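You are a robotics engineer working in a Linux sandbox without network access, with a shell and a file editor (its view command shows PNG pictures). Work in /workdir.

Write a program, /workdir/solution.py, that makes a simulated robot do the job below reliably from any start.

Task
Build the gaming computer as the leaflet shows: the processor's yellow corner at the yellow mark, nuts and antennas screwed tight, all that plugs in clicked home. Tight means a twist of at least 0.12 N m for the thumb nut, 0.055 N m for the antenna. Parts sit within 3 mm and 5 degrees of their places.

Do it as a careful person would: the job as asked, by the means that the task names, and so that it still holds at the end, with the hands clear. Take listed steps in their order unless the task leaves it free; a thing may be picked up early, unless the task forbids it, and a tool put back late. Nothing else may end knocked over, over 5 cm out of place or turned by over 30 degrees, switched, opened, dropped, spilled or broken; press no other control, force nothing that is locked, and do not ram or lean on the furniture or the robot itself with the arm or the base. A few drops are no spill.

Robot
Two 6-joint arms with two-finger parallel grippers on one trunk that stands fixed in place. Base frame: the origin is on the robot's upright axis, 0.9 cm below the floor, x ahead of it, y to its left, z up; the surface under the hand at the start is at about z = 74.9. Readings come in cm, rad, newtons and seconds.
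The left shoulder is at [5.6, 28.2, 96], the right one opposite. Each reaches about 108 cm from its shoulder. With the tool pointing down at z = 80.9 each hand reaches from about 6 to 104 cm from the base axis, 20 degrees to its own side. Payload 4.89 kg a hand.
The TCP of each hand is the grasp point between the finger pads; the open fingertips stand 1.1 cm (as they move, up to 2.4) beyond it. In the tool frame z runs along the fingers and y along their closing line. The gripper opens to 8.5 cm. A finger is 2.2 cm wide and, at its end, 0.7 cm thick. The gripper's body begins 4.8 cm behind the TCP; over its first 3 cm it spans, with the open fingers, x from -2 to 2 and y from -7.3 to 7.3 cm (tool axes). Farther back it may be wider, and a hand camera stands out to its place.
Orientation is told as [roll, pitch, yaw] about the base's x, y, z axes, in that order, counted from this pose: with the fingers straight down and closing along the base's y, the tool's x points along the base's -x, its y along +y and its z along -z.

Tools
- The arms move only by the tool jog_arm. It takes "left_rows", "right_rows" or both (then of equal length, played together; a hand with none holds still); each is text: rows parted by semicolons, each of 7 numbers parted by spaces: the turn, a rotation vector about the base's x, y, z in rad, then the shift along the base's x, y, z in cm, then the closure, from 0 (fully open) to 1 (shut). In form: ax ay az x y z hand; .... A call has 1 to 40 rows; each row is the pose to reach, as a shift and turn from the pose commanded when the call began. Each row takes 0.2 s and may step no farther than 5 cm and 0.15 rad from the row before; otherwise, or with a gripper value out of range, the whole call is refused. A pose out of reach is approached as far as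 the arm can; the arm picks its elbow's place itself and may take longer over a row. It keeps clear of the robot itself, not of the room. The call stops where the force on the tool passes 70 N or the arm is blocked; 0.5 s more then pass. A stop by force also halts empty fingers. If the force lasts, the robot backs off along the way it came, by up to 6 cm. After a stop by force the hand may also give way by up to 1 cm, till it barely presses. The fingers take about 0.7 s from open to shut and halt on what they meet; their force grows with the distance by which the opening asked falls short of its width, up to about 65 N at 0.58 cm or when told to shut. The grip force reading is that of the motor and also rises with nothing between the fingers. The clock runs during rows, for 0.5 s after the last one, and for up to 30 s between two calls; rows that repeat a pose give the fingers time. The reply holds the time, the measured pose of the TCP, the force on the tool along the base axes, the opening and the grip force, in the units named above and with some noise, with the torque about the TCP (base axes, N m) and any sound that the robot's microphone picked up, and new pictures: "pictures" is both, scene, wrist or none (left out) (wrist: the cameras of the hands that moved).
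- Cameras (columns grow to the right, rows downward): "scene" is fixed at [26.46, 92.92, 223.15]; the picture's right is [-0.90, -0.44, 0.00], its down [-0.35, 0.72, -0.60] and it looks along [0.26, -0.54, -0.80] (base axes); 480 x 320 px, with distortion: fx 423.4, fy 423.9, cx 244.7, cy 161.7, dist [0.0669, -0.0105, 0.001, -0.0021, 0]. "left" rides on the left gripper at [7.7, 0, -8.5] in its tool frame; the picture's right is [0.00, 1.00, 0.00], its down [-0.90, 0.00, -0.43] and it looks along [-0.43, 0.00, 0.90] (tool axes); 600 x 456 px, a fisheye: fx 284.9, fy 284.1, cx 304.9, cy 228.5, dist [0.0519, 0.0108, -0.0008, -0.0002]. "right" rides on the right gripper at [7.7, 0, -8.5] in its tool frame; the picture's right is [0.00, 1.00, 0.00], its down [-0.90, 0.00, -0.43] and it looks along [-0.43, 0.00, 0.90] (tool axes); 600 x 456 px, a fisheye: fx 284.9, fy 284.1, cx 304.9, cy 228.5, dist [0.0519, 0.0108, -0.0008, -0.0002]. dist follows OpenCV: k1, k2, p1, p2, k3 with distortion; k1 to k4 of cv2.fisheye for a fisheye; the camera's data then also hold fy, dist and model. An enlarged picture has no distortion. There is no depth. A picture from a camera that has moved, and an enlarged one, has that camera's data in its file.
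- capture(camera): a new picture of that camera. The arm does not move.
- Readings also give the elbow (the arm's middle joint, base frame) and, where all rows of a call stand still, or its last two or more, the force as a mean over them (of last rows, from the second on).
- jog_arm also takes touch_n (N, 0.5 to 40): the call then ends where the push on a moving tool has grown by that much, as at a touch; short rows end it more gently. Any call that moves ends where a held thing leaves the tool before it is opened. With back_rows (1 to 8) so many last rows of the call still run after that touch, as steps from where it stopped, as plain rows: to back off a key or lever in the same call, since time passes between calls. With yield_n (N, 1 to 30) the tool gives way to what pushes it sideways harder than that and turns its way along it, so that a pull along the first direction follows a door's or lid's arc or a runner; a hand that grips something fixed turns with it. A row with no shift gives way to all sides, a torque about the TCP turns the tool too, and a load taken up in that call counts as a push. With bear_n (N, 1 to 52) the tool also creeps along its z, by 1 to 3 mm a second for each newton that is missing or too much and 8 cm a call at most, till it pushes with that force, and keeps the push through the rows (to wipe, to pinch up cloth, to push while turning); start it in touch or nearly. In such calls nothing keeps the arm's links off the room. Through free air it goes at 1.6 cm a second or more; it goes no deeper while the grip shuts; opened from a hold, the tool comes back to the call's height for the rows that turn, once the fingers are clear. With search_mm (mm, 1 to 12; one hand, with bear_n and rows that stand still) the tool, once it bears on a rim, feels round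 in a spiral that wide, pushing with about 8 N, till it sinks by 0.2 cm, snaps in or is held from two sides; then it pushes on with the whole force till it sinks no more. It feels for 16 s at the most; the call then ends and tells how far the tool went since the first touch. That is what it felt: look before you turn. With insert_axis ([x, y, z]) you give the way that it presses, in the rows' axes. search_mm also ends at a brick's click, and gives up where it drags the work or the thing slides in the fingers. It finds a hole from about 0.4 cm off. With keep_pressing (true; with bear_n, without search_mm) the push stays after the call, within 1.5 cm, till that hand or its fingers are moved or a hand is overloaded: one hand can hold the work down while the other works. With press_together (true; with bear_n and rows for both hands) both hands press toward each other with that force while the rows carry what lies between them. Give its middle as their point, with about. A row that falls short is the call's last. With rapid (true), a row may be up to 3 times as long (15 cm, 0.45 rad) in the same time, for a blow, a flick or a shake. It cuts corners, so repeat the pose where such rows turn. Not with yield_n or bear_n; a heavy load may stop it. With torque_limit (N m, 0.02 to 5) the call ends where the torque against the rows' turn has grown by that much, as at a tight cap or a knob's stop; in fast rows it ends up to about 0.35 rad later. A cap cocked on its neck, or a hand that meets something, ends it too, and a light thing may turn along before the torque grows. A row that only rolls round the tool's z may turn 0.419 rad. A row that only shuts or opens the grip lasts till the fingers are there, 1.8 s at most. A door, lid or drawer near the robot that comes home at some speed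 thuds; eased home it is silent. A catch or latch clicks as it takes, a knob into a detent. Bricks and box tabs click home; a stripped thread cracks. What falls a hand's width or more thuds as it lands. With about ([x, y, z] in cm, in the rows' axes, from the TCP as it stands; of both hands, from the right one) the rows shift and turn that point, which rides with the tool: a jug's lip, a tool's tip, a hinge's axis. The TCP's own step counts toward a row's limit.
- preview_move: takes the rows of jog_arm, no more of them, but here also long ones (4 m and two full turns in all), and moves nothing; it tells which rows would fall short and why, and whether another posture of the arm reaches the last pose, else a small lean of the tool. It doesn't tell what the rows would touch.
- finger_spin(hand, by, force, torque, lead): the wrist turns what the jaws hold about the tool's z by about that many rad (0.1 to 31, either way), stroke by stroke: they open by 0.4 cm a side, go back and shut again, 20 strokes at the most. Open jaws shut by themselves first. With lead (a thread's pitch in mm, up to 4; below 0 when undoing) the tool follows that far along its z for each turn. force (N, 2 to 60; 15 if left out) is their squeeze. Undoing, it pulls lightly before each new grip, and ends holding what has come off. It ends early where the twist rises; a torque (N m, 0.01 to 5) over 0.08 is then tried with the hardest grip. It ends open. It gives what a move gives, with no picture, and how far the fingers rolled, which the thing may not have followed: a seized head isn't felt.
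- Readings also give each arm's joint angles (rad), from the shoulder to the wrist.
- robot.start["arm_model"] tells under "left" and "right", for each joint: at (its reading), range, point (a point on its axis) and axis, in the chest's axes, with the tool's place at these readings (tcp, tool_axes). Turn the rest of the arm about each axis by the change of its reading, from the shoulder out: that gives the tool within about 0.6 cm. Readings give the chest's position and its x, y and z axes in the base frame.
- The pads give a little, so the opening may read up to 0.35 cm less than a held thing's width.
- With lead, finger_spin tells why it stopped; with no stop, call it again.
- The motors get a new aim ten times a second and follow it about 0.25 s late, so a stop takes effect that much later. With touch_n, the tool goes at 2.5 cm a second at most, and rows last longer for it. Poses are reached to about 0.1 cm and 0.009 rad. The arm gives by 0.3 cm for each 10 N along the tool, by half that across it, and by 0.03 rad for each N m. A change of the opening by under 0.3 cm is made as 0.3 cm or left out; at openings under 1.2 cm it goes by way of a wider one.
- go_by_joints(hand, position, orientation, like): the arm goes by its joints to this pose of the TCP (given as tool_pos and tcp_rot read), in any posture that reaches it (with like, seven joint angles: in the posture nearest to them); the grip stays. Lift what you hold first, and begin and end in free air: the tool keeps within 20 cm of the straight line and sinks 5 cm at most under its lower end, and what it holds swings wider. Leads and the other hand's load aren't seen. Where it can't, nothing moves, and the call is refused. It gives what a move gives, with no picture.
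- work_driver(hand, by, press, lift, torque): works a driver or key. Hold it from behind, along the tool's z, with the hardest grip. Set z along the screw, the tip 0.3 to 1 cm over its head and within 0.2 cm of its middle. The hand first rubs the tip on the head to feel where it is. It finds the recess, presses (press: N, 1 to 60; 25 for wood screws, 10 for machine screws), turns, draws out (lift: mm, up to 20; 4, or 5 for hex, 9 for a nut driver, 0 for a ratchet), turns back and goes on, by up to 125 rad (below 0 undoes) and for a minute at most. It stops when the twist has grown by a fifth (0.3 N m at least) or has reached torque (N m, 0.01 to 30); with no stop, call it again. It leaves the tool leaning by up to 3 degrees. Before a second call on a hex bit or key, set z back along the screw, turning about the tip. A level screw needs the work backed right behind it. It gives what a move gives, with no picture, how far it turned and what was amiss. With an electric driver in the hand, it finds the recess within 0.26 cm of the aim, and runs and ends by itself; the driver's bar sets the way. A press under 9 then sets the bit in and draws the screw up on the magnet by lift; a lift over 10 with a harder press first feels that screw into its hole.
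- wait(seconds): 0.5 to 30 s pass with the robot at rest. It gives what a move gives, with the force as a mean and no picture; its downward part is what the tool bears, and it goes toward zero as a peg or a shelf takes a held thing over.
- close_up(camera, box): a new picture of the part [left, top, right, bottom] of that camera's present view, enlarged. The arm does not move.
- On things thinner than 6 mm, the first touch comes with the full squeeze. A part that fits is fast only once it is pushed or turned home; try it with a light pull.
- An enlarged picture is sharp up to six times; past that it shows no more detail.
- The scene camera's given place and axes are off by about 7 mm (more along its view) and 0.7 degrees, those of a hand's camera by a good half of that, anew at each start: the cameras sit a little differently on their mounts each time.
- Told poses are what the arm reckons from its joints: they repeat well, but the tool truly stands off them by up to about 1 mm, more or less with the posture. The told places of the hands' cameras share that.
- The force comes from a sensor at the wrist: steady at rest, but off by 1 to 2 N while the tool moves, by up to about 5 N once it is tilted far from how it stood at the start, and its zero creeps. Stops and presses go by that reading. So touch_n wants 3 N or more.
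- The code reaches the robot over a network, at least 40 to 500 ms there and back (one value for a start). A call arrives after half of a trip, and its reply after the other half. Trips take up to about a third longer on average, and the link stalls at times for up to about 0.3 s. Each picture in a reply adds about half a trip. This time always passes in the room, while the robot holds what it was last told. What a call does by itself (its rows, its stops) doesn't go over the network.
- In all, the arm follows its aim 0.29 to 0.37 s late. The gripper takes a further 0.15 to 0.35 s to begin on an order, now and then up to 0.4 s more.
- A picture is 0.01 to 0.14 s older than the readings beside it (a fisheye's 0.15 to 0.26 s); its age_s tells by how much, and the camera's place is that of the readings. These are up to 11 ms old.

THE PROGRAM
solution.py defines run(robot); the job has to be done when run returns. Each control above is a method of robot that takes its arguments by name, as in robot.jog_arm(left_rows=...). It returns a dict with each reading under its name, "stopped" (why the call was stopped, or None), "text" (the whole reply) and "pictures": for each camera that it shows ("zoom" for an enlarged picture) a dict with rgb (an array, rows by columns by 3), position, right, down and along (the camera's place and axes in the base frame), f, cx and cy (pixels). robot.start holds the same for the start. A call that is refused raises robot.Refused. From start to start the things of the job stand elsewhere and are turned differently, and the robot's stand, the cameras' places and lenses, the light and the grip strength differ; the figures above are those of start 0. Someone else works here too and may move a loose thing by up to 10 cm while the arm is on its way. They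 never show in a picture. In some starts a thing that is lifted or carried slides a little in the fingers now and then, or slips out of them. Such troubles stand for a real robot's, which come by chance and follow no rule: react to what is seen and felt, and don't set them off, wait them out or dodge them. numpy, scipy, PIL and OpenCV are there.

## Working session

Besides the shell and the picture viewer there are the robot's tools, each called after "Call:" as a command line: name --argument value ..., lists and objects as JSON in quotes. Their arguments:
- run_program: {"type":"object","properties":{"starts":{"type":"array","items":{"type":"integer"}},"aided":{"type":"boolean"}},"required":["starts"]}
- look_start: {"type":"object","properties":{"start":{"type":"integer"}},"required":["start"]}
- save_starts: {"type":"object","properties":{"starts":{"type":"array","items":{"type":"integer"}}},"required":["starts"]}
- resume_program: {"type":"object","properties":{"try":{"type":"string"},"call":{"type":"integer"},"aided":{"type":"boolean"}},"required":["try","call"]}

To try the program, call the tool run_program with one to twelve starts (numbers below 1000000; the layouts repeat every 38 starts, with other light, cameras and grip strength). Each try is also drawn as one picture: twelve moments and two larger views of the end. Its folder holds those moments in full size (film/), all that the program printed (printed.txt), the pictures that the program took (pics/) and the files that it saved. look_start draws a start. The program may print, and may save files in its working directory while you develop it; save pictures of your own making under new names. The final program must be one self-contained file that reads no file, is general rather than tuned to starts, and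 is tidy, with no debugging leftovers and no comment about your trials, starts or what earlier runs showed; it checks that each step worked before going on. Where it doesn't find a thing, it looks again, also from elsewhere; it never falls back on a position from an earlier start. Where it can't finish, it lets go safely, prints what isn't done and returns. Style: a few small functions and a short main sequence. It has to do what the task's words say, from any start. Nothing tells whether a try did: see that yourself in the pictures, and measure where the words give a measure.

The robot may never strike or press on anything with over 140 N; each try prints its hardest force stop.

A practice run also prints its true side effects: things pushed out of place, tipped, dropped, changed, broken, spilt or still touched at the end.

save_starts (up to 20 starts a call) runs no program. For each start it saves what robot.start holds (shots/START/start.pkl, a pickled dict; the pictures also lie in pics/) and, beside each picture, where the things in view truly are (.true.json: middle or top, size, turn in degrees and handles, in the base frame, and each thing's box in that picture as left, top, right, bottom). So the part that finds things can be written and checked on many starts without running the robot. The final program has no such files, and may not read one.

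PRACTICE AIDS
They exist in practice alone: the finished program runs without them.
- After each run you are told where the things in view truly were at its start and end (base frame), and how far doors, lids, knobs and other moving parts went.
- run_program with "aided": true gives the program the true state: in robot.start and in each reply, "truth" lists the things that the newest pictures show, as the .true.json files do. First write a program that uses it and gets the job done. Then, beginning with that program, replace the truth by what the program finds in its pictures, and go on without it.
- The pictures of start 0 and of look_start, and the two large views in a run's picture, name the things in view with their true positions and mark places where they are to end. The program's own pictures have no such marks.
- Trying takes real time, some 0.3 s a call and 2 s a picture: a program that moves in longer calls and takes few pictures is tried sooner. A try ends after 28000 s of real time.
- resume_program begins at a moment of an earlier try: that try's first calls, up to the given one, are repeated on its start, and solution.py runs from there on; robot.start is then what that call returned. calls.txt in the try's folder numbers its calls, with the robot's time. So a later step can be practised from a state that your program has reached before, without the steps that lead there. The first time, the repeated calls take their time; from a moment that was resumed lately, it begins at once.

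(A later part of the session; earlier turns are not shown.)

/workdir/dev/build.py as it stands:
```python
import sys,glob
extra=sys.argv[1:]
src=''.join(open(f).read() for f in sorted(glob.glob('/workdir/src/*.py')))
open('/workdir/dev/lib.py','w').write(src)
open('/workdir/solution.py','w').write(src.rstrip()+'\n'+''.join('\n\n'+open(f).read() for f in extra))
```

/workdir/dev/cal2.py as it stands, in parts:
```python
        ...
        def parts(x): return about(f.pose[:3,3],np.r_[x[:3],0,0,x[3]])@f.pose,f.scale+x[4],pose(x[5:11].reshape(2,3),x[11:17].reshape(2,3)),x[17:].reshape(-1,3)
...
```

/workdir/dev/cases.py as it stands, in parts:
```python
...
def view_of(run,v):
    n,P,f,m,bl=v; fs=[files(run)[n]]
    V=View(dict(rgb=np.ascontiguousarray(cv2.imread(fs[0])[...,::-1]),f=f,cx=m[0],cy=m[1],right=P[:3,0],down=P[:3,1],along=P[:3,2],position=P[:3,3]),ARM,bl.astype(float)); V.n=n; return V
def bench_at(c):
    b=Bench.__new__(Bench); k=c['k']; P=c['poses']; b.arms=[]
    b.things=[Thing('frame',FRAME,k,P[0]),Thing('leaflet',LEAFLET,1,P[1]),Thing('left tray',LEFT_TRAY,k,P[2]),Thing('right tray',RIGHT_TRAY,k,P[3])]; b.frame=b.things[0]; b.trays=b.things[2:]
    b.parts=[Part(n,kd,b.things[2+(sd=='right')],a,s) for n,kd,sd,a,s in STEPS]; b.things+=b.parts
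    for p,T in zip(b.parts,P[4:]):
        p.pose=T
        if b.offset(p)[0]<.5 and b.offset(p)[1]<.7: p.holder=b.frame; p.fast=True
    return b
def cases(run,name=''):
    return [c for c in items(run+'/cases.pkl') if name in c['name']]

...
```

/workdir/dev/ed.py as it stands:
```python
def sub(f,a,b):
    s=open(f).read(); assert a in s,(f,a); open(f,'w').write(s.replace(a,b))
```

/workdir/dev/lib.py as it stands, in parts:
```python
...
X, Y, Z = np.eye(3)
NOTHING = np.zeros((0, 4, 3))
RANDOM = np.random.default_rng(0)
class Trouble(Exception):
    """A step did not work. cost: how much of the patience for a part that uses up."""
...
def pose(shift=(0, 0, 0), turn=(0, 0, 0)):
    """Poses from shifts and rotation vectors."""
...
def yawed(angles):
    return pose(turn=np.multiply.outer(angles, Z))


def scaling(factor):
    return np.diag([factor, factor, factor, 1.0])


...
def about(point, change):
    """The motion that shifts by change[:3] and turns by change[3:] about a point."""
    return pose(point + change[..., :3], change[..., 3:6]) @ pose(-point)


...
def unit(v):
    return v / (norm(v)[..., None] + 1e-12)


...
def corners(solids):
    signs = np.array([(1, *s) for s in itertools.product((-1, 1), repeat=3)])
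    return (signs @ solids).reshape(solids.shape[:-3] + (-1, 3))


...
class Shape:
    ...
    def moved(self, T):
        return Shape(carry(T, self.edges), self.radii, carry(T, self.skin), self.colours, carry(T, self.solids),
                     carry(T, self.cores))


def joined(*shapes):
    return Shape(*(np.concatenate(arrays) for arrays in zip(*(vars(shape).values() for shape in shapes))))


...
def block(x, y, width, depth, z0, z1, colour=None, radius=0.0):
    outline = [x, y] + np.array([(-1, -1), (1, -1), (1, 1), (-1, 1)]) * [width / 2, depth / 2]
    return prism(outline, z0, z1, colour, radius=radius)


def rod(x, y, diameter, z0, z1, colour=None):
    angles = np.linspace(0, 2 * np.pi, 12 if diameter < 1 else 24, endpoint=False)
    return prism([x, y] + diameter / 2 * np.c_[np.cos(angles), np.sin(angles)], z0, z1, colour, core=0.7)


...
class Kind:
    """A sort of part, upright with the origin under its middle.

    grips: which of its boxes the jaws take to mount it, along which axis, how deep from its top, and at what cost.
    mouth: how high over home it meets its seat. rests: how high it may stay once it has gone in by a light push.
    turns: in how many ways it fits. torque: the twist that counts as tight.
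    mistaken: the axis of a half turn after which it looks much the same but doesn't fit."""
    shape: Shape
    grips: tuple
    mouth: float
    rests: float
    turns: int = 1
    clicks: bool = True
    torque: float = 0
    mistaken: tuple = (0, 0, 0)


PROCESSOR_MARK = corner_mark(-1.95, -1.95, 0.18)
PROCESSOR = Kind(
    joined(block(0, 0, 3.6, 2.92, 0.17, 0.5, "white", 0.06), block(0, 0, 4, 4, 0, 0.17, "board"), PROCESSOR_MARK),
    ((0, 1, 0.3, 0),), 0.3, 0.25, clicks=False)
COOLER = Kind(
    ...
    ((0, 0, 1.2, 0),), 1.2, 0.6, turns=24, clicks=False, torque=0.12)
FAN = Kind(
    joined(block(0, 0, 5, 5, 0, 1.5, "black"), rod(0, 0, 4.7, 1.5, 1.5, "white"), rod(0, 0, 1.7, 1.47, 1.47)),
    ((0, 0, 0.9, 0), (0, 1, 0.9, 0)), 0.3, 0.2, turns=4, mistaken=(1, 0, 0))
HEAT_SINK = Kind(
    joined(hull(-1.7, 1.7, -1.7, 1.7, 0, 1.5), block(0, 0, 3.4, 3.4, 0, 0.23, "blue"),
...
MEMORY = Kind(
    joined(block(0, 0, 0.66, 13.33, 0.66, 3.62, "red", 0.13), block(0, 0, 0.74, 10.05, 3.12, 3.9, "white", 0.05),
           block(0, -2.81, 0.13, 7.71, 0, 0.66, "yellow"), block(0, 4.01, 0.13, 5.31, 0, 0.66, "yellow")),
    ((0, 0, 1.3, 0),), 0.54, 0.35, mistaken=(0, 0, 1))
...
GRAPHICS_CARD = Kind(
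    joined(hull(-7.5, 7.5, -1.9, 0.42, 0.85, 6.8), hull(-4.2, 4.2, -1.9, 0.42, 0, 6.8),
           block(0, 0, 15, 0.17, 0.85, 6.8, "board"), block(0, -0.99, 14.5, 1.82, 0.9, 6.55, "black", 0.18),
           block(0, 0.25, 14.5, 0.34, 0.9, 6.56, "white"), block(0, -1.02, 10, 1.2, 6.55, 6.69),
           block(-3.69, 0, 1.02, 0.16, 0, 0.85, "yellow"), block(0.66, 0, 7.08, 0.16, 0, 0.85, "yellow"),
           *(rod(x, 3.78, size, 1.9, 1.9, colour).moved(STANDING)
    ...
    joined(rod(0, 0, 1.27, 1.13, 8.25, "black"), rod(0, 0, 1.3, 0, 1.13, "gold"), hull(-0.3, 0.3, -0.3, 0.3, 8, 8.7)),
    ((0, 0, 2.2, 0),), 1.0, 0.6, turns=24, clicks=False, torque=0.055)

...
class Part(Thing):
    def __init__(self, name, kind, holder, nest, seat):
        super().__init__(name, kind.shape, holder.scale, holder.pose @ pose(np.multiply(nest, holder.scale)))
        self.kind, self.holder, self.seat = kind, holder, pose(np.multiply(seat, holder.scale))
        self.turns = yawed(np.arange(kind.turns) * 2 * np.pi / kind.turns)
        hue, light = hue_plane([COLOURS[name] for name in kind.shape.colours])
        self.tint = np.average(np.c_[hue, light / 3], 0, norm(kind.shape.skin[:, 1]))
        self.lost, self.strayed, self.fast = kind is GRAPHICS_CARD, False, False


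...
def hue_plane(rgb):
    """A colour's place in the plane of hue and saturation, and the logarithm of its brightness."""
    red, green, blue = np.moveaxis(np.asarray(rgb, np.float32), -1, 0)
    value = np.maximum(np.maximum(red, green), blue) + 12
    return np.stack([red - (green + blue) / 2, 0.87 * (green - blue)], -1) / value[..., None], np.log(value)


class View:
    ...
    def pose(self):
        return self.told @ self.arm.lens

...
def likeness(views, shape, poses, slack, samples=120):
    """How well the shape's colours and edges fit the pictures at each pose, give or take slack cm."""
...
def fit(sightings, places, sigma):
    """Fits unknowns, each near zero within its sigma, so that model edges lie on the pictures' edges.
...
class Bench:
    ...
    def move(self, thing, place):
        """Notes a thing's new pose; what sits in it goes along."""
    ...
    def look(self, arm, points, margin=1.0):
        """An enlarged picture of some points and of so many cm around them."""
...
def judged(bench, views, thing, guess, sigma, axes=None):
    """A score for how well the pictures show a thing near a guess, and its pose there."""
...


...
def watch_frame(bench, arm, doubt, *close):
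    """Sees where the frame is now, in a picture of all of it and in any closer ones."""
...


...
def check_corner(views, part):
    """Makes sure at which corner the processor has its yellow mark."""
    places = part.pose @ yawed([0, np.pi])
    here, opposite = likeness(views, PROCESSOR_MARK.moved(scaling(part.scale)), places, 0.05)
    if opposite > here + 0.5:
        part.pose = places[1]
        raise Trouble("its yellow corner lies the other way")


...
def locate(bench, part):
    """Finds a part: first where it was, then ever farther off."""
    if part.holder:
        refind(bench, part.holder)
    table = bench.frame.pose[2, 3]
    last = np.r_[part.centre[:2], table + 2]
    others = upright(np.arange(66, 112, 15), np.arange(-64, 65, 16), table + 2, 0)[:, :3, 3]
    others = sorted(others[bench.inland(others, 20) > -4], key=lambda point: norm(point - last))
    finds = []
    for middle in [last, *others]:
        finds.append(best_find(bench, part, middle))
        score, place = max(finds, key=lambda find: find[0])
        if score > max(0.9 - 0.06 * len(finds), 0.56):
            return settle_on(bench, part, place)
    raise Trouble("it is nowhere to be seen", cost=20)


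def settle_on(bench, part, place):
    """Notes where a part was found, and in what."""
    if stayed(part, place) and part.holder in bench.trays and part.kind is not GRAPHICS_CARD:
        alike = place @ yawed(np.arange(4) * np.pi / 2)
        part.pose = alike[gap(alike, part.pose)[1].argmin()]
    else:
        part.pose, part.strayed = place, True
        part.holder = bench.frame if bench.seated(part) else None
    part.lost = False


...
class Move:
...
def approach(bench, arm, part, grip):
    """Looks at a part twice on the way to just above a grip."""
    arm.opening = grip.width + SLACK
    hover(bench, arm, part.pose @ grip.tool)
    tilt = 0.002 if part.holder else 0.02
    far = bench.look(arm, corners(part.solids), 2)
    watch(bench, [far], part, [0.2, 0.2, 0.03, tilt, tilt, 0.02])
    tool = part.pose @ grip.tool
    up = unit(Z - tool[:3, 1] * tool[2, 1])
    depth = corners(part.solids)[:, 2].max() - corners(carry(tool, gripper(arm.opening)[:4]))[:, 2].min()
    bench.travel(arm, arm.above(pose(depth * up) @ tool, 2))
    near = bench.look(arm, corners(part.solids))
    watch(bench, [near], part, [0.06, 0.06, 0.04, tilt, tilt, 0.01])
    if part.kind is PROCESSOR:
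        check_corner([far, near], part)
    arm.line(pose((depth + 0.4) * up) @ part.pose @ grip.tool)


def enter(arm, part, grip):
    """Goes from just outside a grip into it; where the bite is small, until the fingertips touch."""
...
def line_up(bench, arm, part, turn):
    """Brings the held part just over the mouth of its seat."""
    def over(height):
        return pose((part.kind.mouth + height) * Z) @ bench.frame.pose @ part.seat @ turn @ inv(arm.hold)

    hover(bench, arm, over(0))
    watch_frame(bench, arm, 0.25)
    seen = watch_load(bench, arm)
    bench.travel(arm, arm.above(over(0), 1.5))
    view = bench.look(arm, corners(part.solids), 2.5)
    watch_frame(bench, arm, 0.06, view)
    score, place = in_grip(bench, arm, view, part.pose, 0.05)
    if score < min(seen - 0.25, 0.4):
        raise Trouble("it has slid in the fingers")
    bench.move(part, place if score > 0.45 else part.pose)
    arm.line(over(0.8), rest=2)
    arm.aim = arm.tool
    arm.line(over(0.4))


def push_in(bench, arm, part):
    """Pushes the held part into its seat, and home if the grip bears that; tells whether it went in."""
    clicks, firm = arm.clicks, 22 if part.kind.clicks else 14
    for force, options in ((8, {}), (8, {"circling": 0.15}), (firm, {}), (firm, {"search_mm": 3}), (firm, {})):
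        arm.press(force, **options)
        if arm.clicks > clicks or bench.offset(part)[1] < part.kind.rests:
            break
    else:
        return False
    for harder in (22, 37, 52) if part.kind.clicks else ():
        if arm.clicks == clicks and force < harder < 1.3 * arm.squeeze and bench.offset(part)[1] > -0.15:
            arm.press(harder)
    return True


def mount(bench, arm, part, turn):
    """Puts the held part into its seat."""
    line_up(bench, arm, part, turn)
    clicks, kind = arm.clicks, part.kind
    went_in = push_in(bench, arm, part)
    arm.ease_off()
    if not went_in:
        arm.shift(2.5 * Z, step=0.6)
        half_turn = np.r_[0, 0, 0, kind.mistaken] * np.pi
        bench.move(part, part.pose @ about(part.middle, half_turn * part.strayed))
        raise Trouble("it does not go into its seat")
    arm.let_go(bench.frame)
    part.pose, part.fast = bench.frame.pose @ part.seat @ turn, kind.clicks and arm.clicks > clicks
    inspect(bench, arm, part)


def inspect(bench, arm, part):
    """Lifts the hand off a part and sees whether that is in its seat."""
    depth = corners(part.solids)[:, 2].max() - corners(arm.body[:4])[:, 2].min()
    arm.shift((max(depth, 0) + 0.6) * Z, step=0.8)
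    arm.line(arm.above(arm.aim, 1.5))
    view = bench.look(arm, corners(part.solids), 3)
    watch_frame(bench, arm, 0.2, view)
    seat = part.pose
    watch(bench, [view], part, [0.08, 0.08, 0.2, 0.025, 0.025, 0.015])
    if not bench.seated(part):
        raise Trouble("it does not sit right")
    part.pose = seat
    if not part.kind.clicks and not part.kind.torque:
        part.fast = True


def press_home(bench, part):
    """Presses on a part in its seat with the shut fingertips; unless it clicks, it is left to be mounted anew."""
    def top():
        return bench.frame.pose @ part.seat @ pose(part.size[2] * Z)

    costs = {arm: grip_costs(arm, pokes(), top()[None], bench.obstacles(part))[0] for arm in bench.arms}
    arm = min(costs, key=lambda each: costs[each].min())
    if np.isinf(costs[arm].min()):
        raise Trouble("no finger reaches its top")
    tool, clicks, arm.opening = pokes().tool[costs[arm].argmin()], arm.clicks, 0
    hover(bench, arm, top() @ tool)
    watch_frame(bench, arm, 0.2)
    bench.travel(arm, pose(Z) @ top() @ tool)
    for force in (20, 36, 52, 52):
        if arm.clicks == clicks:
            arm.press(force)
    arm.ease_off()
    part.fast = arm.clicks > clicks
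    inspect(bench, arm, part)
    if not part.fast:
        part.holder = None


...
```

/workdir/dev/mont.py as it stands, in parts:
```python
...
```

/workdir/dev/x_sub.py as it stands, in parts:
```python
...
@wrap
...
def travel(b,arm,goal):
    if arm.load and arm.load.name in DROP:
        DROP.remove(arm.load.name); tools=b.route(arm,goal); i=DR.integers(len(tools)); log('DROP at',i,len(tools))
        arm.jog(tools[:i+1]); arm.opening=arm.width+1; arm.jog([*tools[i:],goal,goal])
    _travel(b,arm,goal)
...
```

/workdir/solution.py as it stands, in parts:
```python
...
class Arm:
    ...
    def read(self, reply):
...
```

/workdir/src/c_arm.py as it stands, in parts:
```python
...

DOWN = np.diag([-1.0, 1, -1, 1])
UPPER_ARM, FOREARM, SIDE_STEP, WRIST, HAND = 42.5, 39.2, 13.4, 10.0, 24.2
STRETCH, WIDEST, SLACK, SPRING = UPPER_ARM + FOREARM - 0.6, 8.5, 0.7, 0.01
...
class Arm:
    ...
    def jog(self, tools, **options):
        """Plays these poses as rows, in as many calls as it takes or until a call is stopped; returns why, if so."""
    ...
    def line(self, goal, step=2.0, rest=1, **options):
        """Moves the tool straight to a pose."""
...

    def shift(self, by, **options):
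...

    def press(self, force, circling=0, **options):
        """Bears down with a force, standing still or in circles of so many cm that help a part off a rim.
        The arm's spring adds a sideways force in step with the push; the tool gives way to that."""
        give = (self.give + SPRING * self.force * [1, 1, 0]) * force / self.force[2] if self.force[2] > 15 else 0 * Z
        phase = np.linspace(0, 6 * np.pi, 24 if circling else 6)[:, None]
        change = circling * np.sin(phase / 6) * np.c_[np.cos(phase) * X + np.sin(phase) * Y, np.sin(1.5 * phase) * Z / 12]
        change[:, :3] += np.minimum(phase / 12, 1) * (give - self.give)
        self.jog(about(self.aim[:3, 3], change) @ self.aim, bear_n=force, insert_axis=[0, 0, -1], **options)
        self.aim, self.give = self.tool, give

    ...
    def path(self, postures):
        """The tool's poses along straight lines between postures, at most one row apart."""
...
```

```bash
cd /workdir && python dev/brief.py runs/01[6-9]_* runs/020_* 2>/dev/null | grep -E "##|p[0-9]+s" | grep -B1 -E "p[0-9]+s" | grep -v "^--" | sed -E 's/^([a-z]+ [0-9]+:).*(p8 h[-0-9.]+ p8 h.{0,90}).*/\1 \2/' | cut -c1-150 | head -60
```

```text
## runs/018_start18
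stick 393: R-mount-.99 p8 h.61 p15 h.47 p10s h.34 p25 SNAP h.05 o[.13 .12 .02]
stick 418: R-mount-1. p8 h.57 p15 h.44 p10s h.2 p25 SNAP h.09 o[.15 .19 .02]
card 465: R-mount-1. p8 h.73 p15 h.6 p10s h.58 **484 sound card it does not go into i; R-mount-1. p8 h.69 p15 h.58 p10s h.55 **495 sound card it does 
## runs/018_start3
sink 326: L-mount-1. p8 h.22 p25 h.19 p38 h.12 p52 h-.32 o[.07 .25 .03] p20 p36 p52 p52 o[.03 .12 .01] **361 it did not click; S68 S101 o[.43 .59 0.] 
stick 448: R-mount-1. p8 h.59 p15 h.57 p10s h.51 **467 it does not go into its seat; R-mount-1. **470 it has slid in the fingers; R-mount-1. p8 SNAP h
modul 483: R-mount-1. p8 h.77 p15 h.69 p10s h.81 **502 power module it does not go into; R-mount-1. p8 h.71 p15 h.62 p10s h.7 **513 power module it do
## runs/019_start17
fan 340: L-set_d-1. **350 it has slid in the fingers; L-set_d-1. R-mount-.92 **368 it has slid in the fingers; R-mount-.93 p8 h.17 p25 h.08 p38 h.07 p
## runs/019_start5
fan 292: L-mount-.97 p8 h.26 p25 h.24 p25s SNAP h-.04 p1 h-.04 o[.08 .08 .01]
## runs/020_start18
stick 121: p8 h.67 p8 h.57 p25 SNAP h.16 p1 h.16 o[.11 .07 .03]
## runs/020_start21
sink 82: p8 h.09 p8 h.08 p25 h.02 p25s h.07 p38 h0. p52 SNAP h-.13 p1 h-.12 o[.02 -.04 0.]
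## runs/020_start22
sink 123: p8 h.12 p8 h.12 p25 h.11 p25s SNAP h.03 p1 h.03 o[.03 .03 .01]
## runs/020_start23
sink 105: p8 h.04 p8 h.03 p25 h.01 p25s h.05 p38 SNAP h-.1 p1 h-.1 o[.04 .06 .01]
stick 133: p8 h.5 p8 h.5 p25 h.5 p25s h.16 p38 h.03 p52 h0. p1 h.07 **194 is not where it was; S80 S84 o[.93 .13
## runs/020_start5
sink 205: p8 h.07 p8 h.07 p25 h.05 p25s h.1 p38 h.06 p52 SNAP h-.06 p1 h-.05 o[.03 -.01 .01]
## runs/020_start7
sink 124: p8 h.08 p8 h.07 p25 h.06 p25s h.17 p38 h.13 p52 SNAP h-.16 p1 h-.16 o[.01 .03 .01]
## runs/020_start9
sink 196: p8 h.09 p8 h.09 p25 h.07 p25s h.03 p38 h-.33 p1 h-.3 o[.05 .17 .01] p20 p36 p52 SNAP p1 o[.01 .03 .01]
```

```bash
cd /workdir && python dev/mont.py 3 500 runs/020_start23/a0177_stick.jpg runs/020_start23/s0162a_stick.jpg runs/020_start23/s0162b_stick.jpg
```

```text
(no output)
```

View /workdir/dev/m.png

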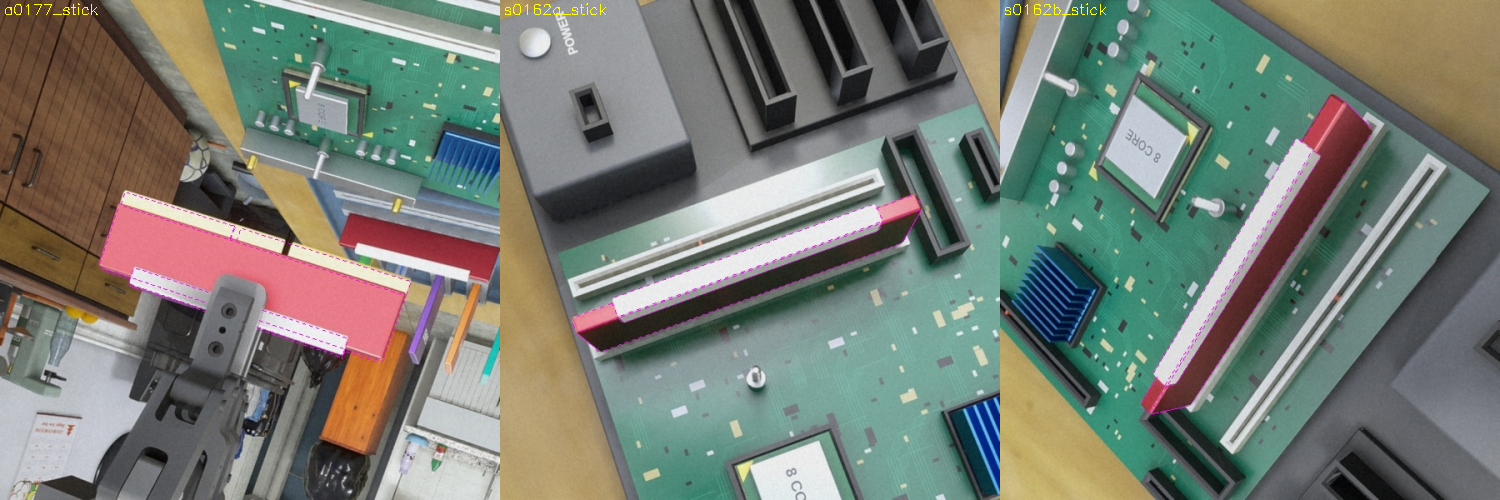

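```bash
cd /workdir && ls runs/020_start5/*fan.jpg runs/019_start17/*fan.jpg | head -40 | tr '\n' ' '; python dev/mont.py 3 500 $(ls runs/020_start5/w*fan.jpg | head -3)
```

```text
runs/019_start17/s0308a_fan.jpg runs/019_start17/s0308b_fan.jpg runs/019_start17/s0312a_fan.jpg runs/019_start17/s0312b_fan.jpg runs/019_start17/w0299_fan.jpg runs/019_start17/w0301_fan.jpg runs/019_start17/w0314_fan.jpg runs/019_start17/w0316_fan.jpg runs/019_start17/w0327_fan.jpg runs/019_start17/w0330_fan.jpg runs/019_start17/w0340_fan.jpg runs/019_start17/w0342_fan.jpg runs/019_start17/w0344_fan.jpg runs/019_start17/w0350_fan.jpg runs/019_start17/w0352_fan.jpg runs/019_start17/w0359_fan.jpg runs/019_start17/w0361_fan.jpg runs/019_start17/w0368_fan.jpg runs/019_start17/w0371_fan.jpg runs/019_start17/w0374_fan.jpg runs/019_start17/w0386_fan.jpg runs/019_start17/w0399_fan.jpg runs/019_start17/w0402_fan.jpg runs/019_start17/w0404_fan.jpg runs/019_start17/w0411_fan.jpg runs/019_start17/w0414_fan.jpg runs/019_start17/w0425_fan.jpg runs/020_start5/s0085a_fan.jpg runs/020_start5/s0085b_fan.jpg runs/020_start5/s0091a_fan.jpg runs/020_start5/s0091b_fan.jpg runs/020_start5/s0095a_fan.jpg runs/020_start5/s0095b_fan.jpg runs/020_start5/s0099a_fan.jpg runs/020_start5/s0099b_fan.jpg runs/020_start5/s0103a_fan.jpg runs/020_start5/s0103b_fan.jpg runs/020_start5/s0107a_fan.jpg runs/020_start5/s0107b_fan.jpg runs/020_start5/s0121a_fan.jpg 
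```

View /workdir/dev/m.png

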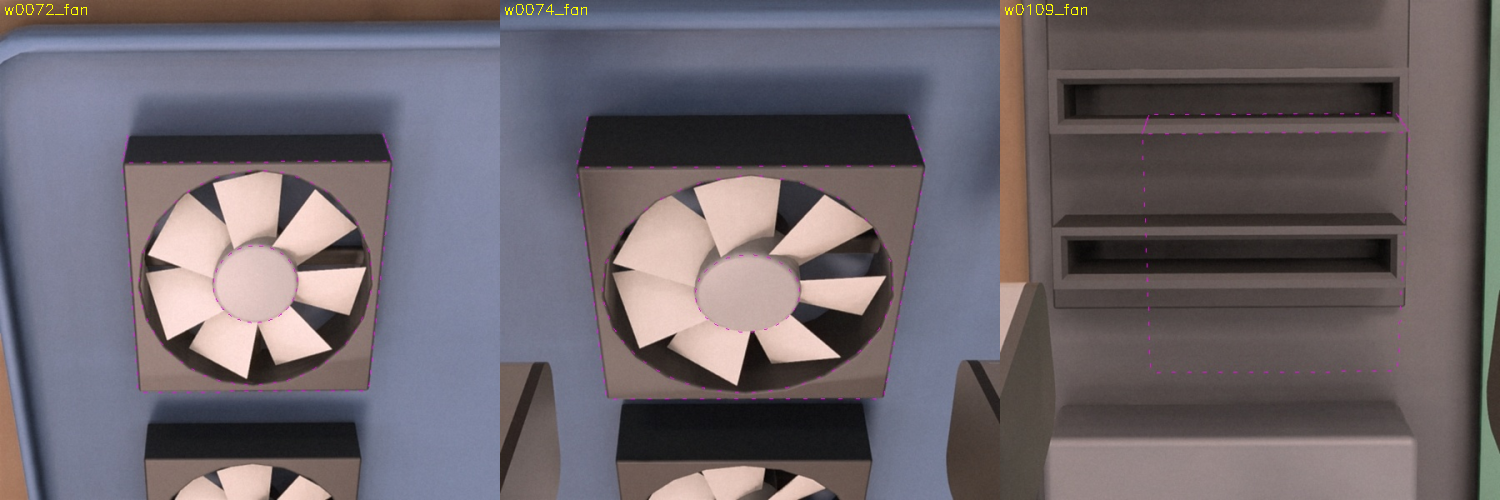

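```bash
cd /workdir && cat > /tmp/e.py <<'EOF'
import sys; sys.path.insert(0,'dev')
from ed import sub
# fan underside
sub('src/b_shapes.py','''FAN = Kind(
    joined(block(0, 0, 5, 5, 0, 1.5, "black"), rod(0, 0, 4.7, 1.5, 1.5, "white"), rod(0, 0, 1.7, 1.47, 1.47)),
    ((0, 0, 0.9, 0), (0, 1, 0.9, 0)), 0.3, 0.2, turns=4, mistaken=(1, 0, 0))''','''FAN = Kind(
    joined(block(0, 0, 5, 5, 0, 1.5, "black"), rod(0, 0, 4.7, 1.5, 1.5, "white"), rod(0, 0, 1.7, 1.47, 1.47),
           joined(rod(0, 0, 4.7, 0, 0, "white"), block(0, 0, 4.6, 0.3, 0, 0)).moved(DOWN)),
    ((0, 0, 0.9, 0), (0, 1, 0.9, 0)), 0.3, 0.2, turns=4, mistaken=(1, 0, 0), sure=0.88)''')
sub('src/c_arm.py','DOWN = np.diag([-1.0, 1, -1, 1])\n','')
sub('src/a_geom.py','NOTHING = ','DOWN = np.diag([-1.0, 1, -1, 1])\nNOTHING = ')
sub('src/b_shapes.py','''((0, 1, 0.3, 0),), 0.3, 0.25, clicks=False)''','''((0, 1, 0.3, 0),), 0.3, 0.25, clicks=False, sure=0.88)''')
sub('src/b_shapes.py','''turns=24, clicks=False, torque=0.055)''','''turns=24, clicks=False, torque=0.055, sure=0.8)''')
sub('src/b_shapes.py','''looks much the same but doesn't fit."""''','''looks much the same but doesn't fit.
    sure: the least score in the pictures that nothing else on the table gets."""''')
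sub('src/b_shapes.py','''    mistaken: tuple = (0, 0, 0)
''','''    mistaken: tuple = (0, 0, 0)
    sure: float = 0.62
''')
sub('src/d_world.py','''        hue, light = hue_plane(''','''        self.flip = about(self.middle, np.r_[0, 0, 0, kind.mistaken] * np.pi)
        hue, light = hue_plane(''')
sub('src/d_world.py','''        self.lost, self.strayed, self.fast = kind is GRAPHICS_CARD, False, False''','''        self.lost, self.strayed, self.fast, self.misfits = kind is GRAPHICS_CARD, False, False, 0''')
# locate
sub('src/h_track.py','''        if score > max(0.9 - 0.06 * len(finds), 0.56):
            return settle_on(bench, part, place)
    raise Trouble("it is nowhere to be seen", cost=20)
''','''        if score > max(0.9 - 0.06 * len(finds), part.kind.sure):
            break
    if score < 0.56:
        raise Trouble("it is nowhere to be seen", cost=20)
    settle_on(bench, part, place)
''')
sub('src/h_track.py','''    else:
        part.pose, part.strayed = place, True
''','''    else:
        end_for_end = part.kind is MEMORY and place[:3, 1] @ part.pose[:3, 1] < 0
        part.pose, part.strayed = place @ part.flip if end_for_end else place, True
''')
# skills
sub('src/j_skills.py','''    for force, options in ((8, {}), (8, {"circling": 0.15}), (firm, {}), (firm, {"search_mm": 3}), (firm, {})):
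        arm.press(force, **options)''','''    for force, circling in ((8, 0), (8, 0.15), (firm, 0), (firm, 0.2)):
        arm.press(force, circling)''')
sub('src/c_arm.py','def press(self, force, circling=0, **options):','def press(self, force, circling=0):')
sub('src/c_arm.py','insert_axis=[0, 0, -1], **options)','insert_axis=[0, 0, -1])')
sub('src/j_skills.py','''        half_turn = np.r_[0, 0, 0, kind.mistaken] * np.pi
        bench.move(part, part.pose @ about(part.middle, half_turn * part.strayed))
''','''        part.misfits += 1
        if part.strayed and part.misfits % 2 == 0:
            bench.move(part, part.pose @ part.flip)
''')
sub('src/j_skills.py','''    arm.line(over(0.4))
''','''    arm.line(pose(0.15 * unit(RANDOM.normal(size=3) * [1, 1, 0]) * (part.misfits > 1)) @ over(0.4))
''')
sub('src/j_skills.py','''    """Brings the held part just over the mouth of its seat."""''','''    """Brings the held part just over the mouth of its seat; a little aside, if it keeps missing that."""''')
sub('src/j_skills.py','''    """Lifts the hand off a part and sees whether that is in its seat."""''','''    """Lifts the hand off a part and, unless that has clicked home, sees whether it is in its seat."""''')
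sub('src/j_skills.py','''    view = bench.look(arm, corners(part.solids), 3)
    watch_frame(bench, arm, 0.2, view)''','''    if part.fast and part.kind.clicks:
        return
    view = bench.look(arm, corners(part.solids), 3)
    watch_frame(bench, arm, 0.2, view)''')
sub('src/j_skills.py','''    part.pose = seat
    if not part''','''    part.pose = seat
    check_corner([view], part)
    if not part''')
sub('src/j_skills.py','''    if part.kind is PROCESSOR:
        check_corner([far, near], part)''','''    check_corner([far, near], part)''')
sub('src/h_track.py','''    places = part.pose @ yawed([0, np.pi])
    here, opposite = likeness(views, PROCESSOR_MARK.moved(scaling(part.scale)), places, 0.05)
    if opposite > here + 0.5:
        part.pose = places[1]
        raise Trouble("its yellow corner lies the other way")''','''    if part.kind is PROCESSOR:
        places = part.pose @ yawed(np.arange(4) * np.pi / 2)
        scores = likeness(views, PROCESSOR_MARK.moved(scaling(part.scale)), places, 0.05)
        if scores.max() > scores[0] + 0.5:
            part.pose = places[scores.argmax()]
            raise Trouble("its yellow corner lies another way")''')
sub('src/j_skills.py','''    for force in (20, 36, 52, 52):
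        if arm.clicks == clicks:
            arm.press(force)
''','''    for force in (20, 36, 52):
        if arm.clicks == clicks:
            arm.press(force)
    if arm.clicks == clicks:
        arm.shift(-0.35 * Z, step=0.05, rest=4)
''')
# debug drop: stop soon after opening
sub('dev/x_sub.py',"arm.jog([*tools[i:],goal,goal])","arm.jog([*tools,goal,goal,goal,goal][i:i+5])")
EOF
python /tmp/e.py && python dev/build.py && cat > /tmp/cc.py <<'EOF'
import sys; sys.path.insert(0,'/workdir/dev')
from cases import *
import lib
for run in sorted(glob.glob('/workdir/runs/019_*')+glob.glob('/workdir/runs/020_*')):
    out=[]
    for c in cases(run,'processor'):
        if c.get('kind','watch')!='watch' or c['axes'] is not None: continue
        b=bench_at(c); p=b.parts[0]; V=[view_of(run,v) for v in c['views']]
        s,P=judged(b,V,p,p.pose,c['sigma'])
        sc=likeness(V,PROCESSOR_MARK.moved(scaling(p.scale)),P@yawed(np.arange(4)*np.pi/2),.05)
        out.append('%.1f/%.1f'%(sc[0],sc[1:].max()))
    if out: print(run[-11:],*out,flush=True)
EOF
python /tmp/cc.py
```

```text
/019_start0 3.2/-0.1 3.0/0.0 3.1/-0.2
019_start13 3.1/0.1 3.0/-0.2 3.2/-0.2
019_start14 3.1/-0.0 3.0/-0.3 3.2/-0.1
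019_start17 3.0/0.6 2.8/-0.1 2.7/-0.1
019_start18 3.1/0.5 2.8/0.1 2.8/-0.1 2.6/-0.5 2.5/-0.4
/019_start2 3.0/0.2 2.8/-0.1 2.8/-0.3
019_start21 2.9/0.5 2.8/-0.1 3.2/-0.0 3.1/-0.2 3.2/0.2
019_start22 3.1/0.3 3.0/0.2 3.1/-0.1
019_start23 3.0/0.5 2.8/-0.1 2.8/-0.2
019_start24 3.0/0.3 2.8/-0.2 2.8/-0.3
/019_start5 3.0/1.3 2.8/0.5 2.6/-0.2
/019_start9 3.2/0.0 3.1/-0.1 3.2/-0.2
/020_start0 3.2/-0.1 3.1/0.0 3.1/-0.2
020_start14 3.1/0.0 3.0/-0.2
020_start17 3.1/0.5 2.8/-0.2 2.6/-0.1
020_start18 3.1/0.4 2.9/0.1 2.8/-0.0 2.7/-0.1 2.4/-0.3
020_start21 3.0/0.4 2.9/-0.2 0.6/-0.1 -0.6/-0.1 3.2/0.0 3.1/-0.1 3.2/0.2
020_start22 3.1/0.4 2.9/0.2 3.1/-0.0
020_start23 3.0/0.4 2.8/0.0 0.0/0.0 0.0/0.0 0.0/0.0 -0.2/0.2 -0.2/2.9
020_start24 3.0/0.3 2.8/-0.1 3.0/-0.2
020_start25 3.1/0.4 3.0/-0.0 0.0/0.0 0.0/0.0
/020_start5 3.0/1.2 2.8/0.7 2.7/-0.2
/020_start7 3.2/0.8 3.0/0.4 2.9/-0.1
/020_start9 3.3/0.0 3.1/-0.2 3.2/-0.1
```

```bash
cd /workdir && python - <<'EOF'
import sys; sys.path.insert(0,'dev')
from ed import sub
sub('src/h_track.py','''        places = part.pose @ yawed(np.arange(4) * np.pi / 2)
        scores = likeness(views, PROCESSOR_MARK.moved(scaling(part.scale)), places, 0.05)
        if scores.max() > scores[0] + 0.5:
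            part.pose = places[scores.argmax()]
            raise Trouble("its yellow corner lies another way")''','''        places = part.pose @ yawed([0, np.pi])
        here, opposite = likeness(views, PROCESSOR_MARK.moved(scaling(part.scale)), places, 0.05)
        if opposite > here + 1.2:
            part.pose = places[1]
            raise Trouble("its yellow corner lies the other way")''')
EOF
python dev/build.py dev/x_dbg.py && python -c "
import ast;ast.parse(open('solution.py').read())"
```

```text
(no output)
```

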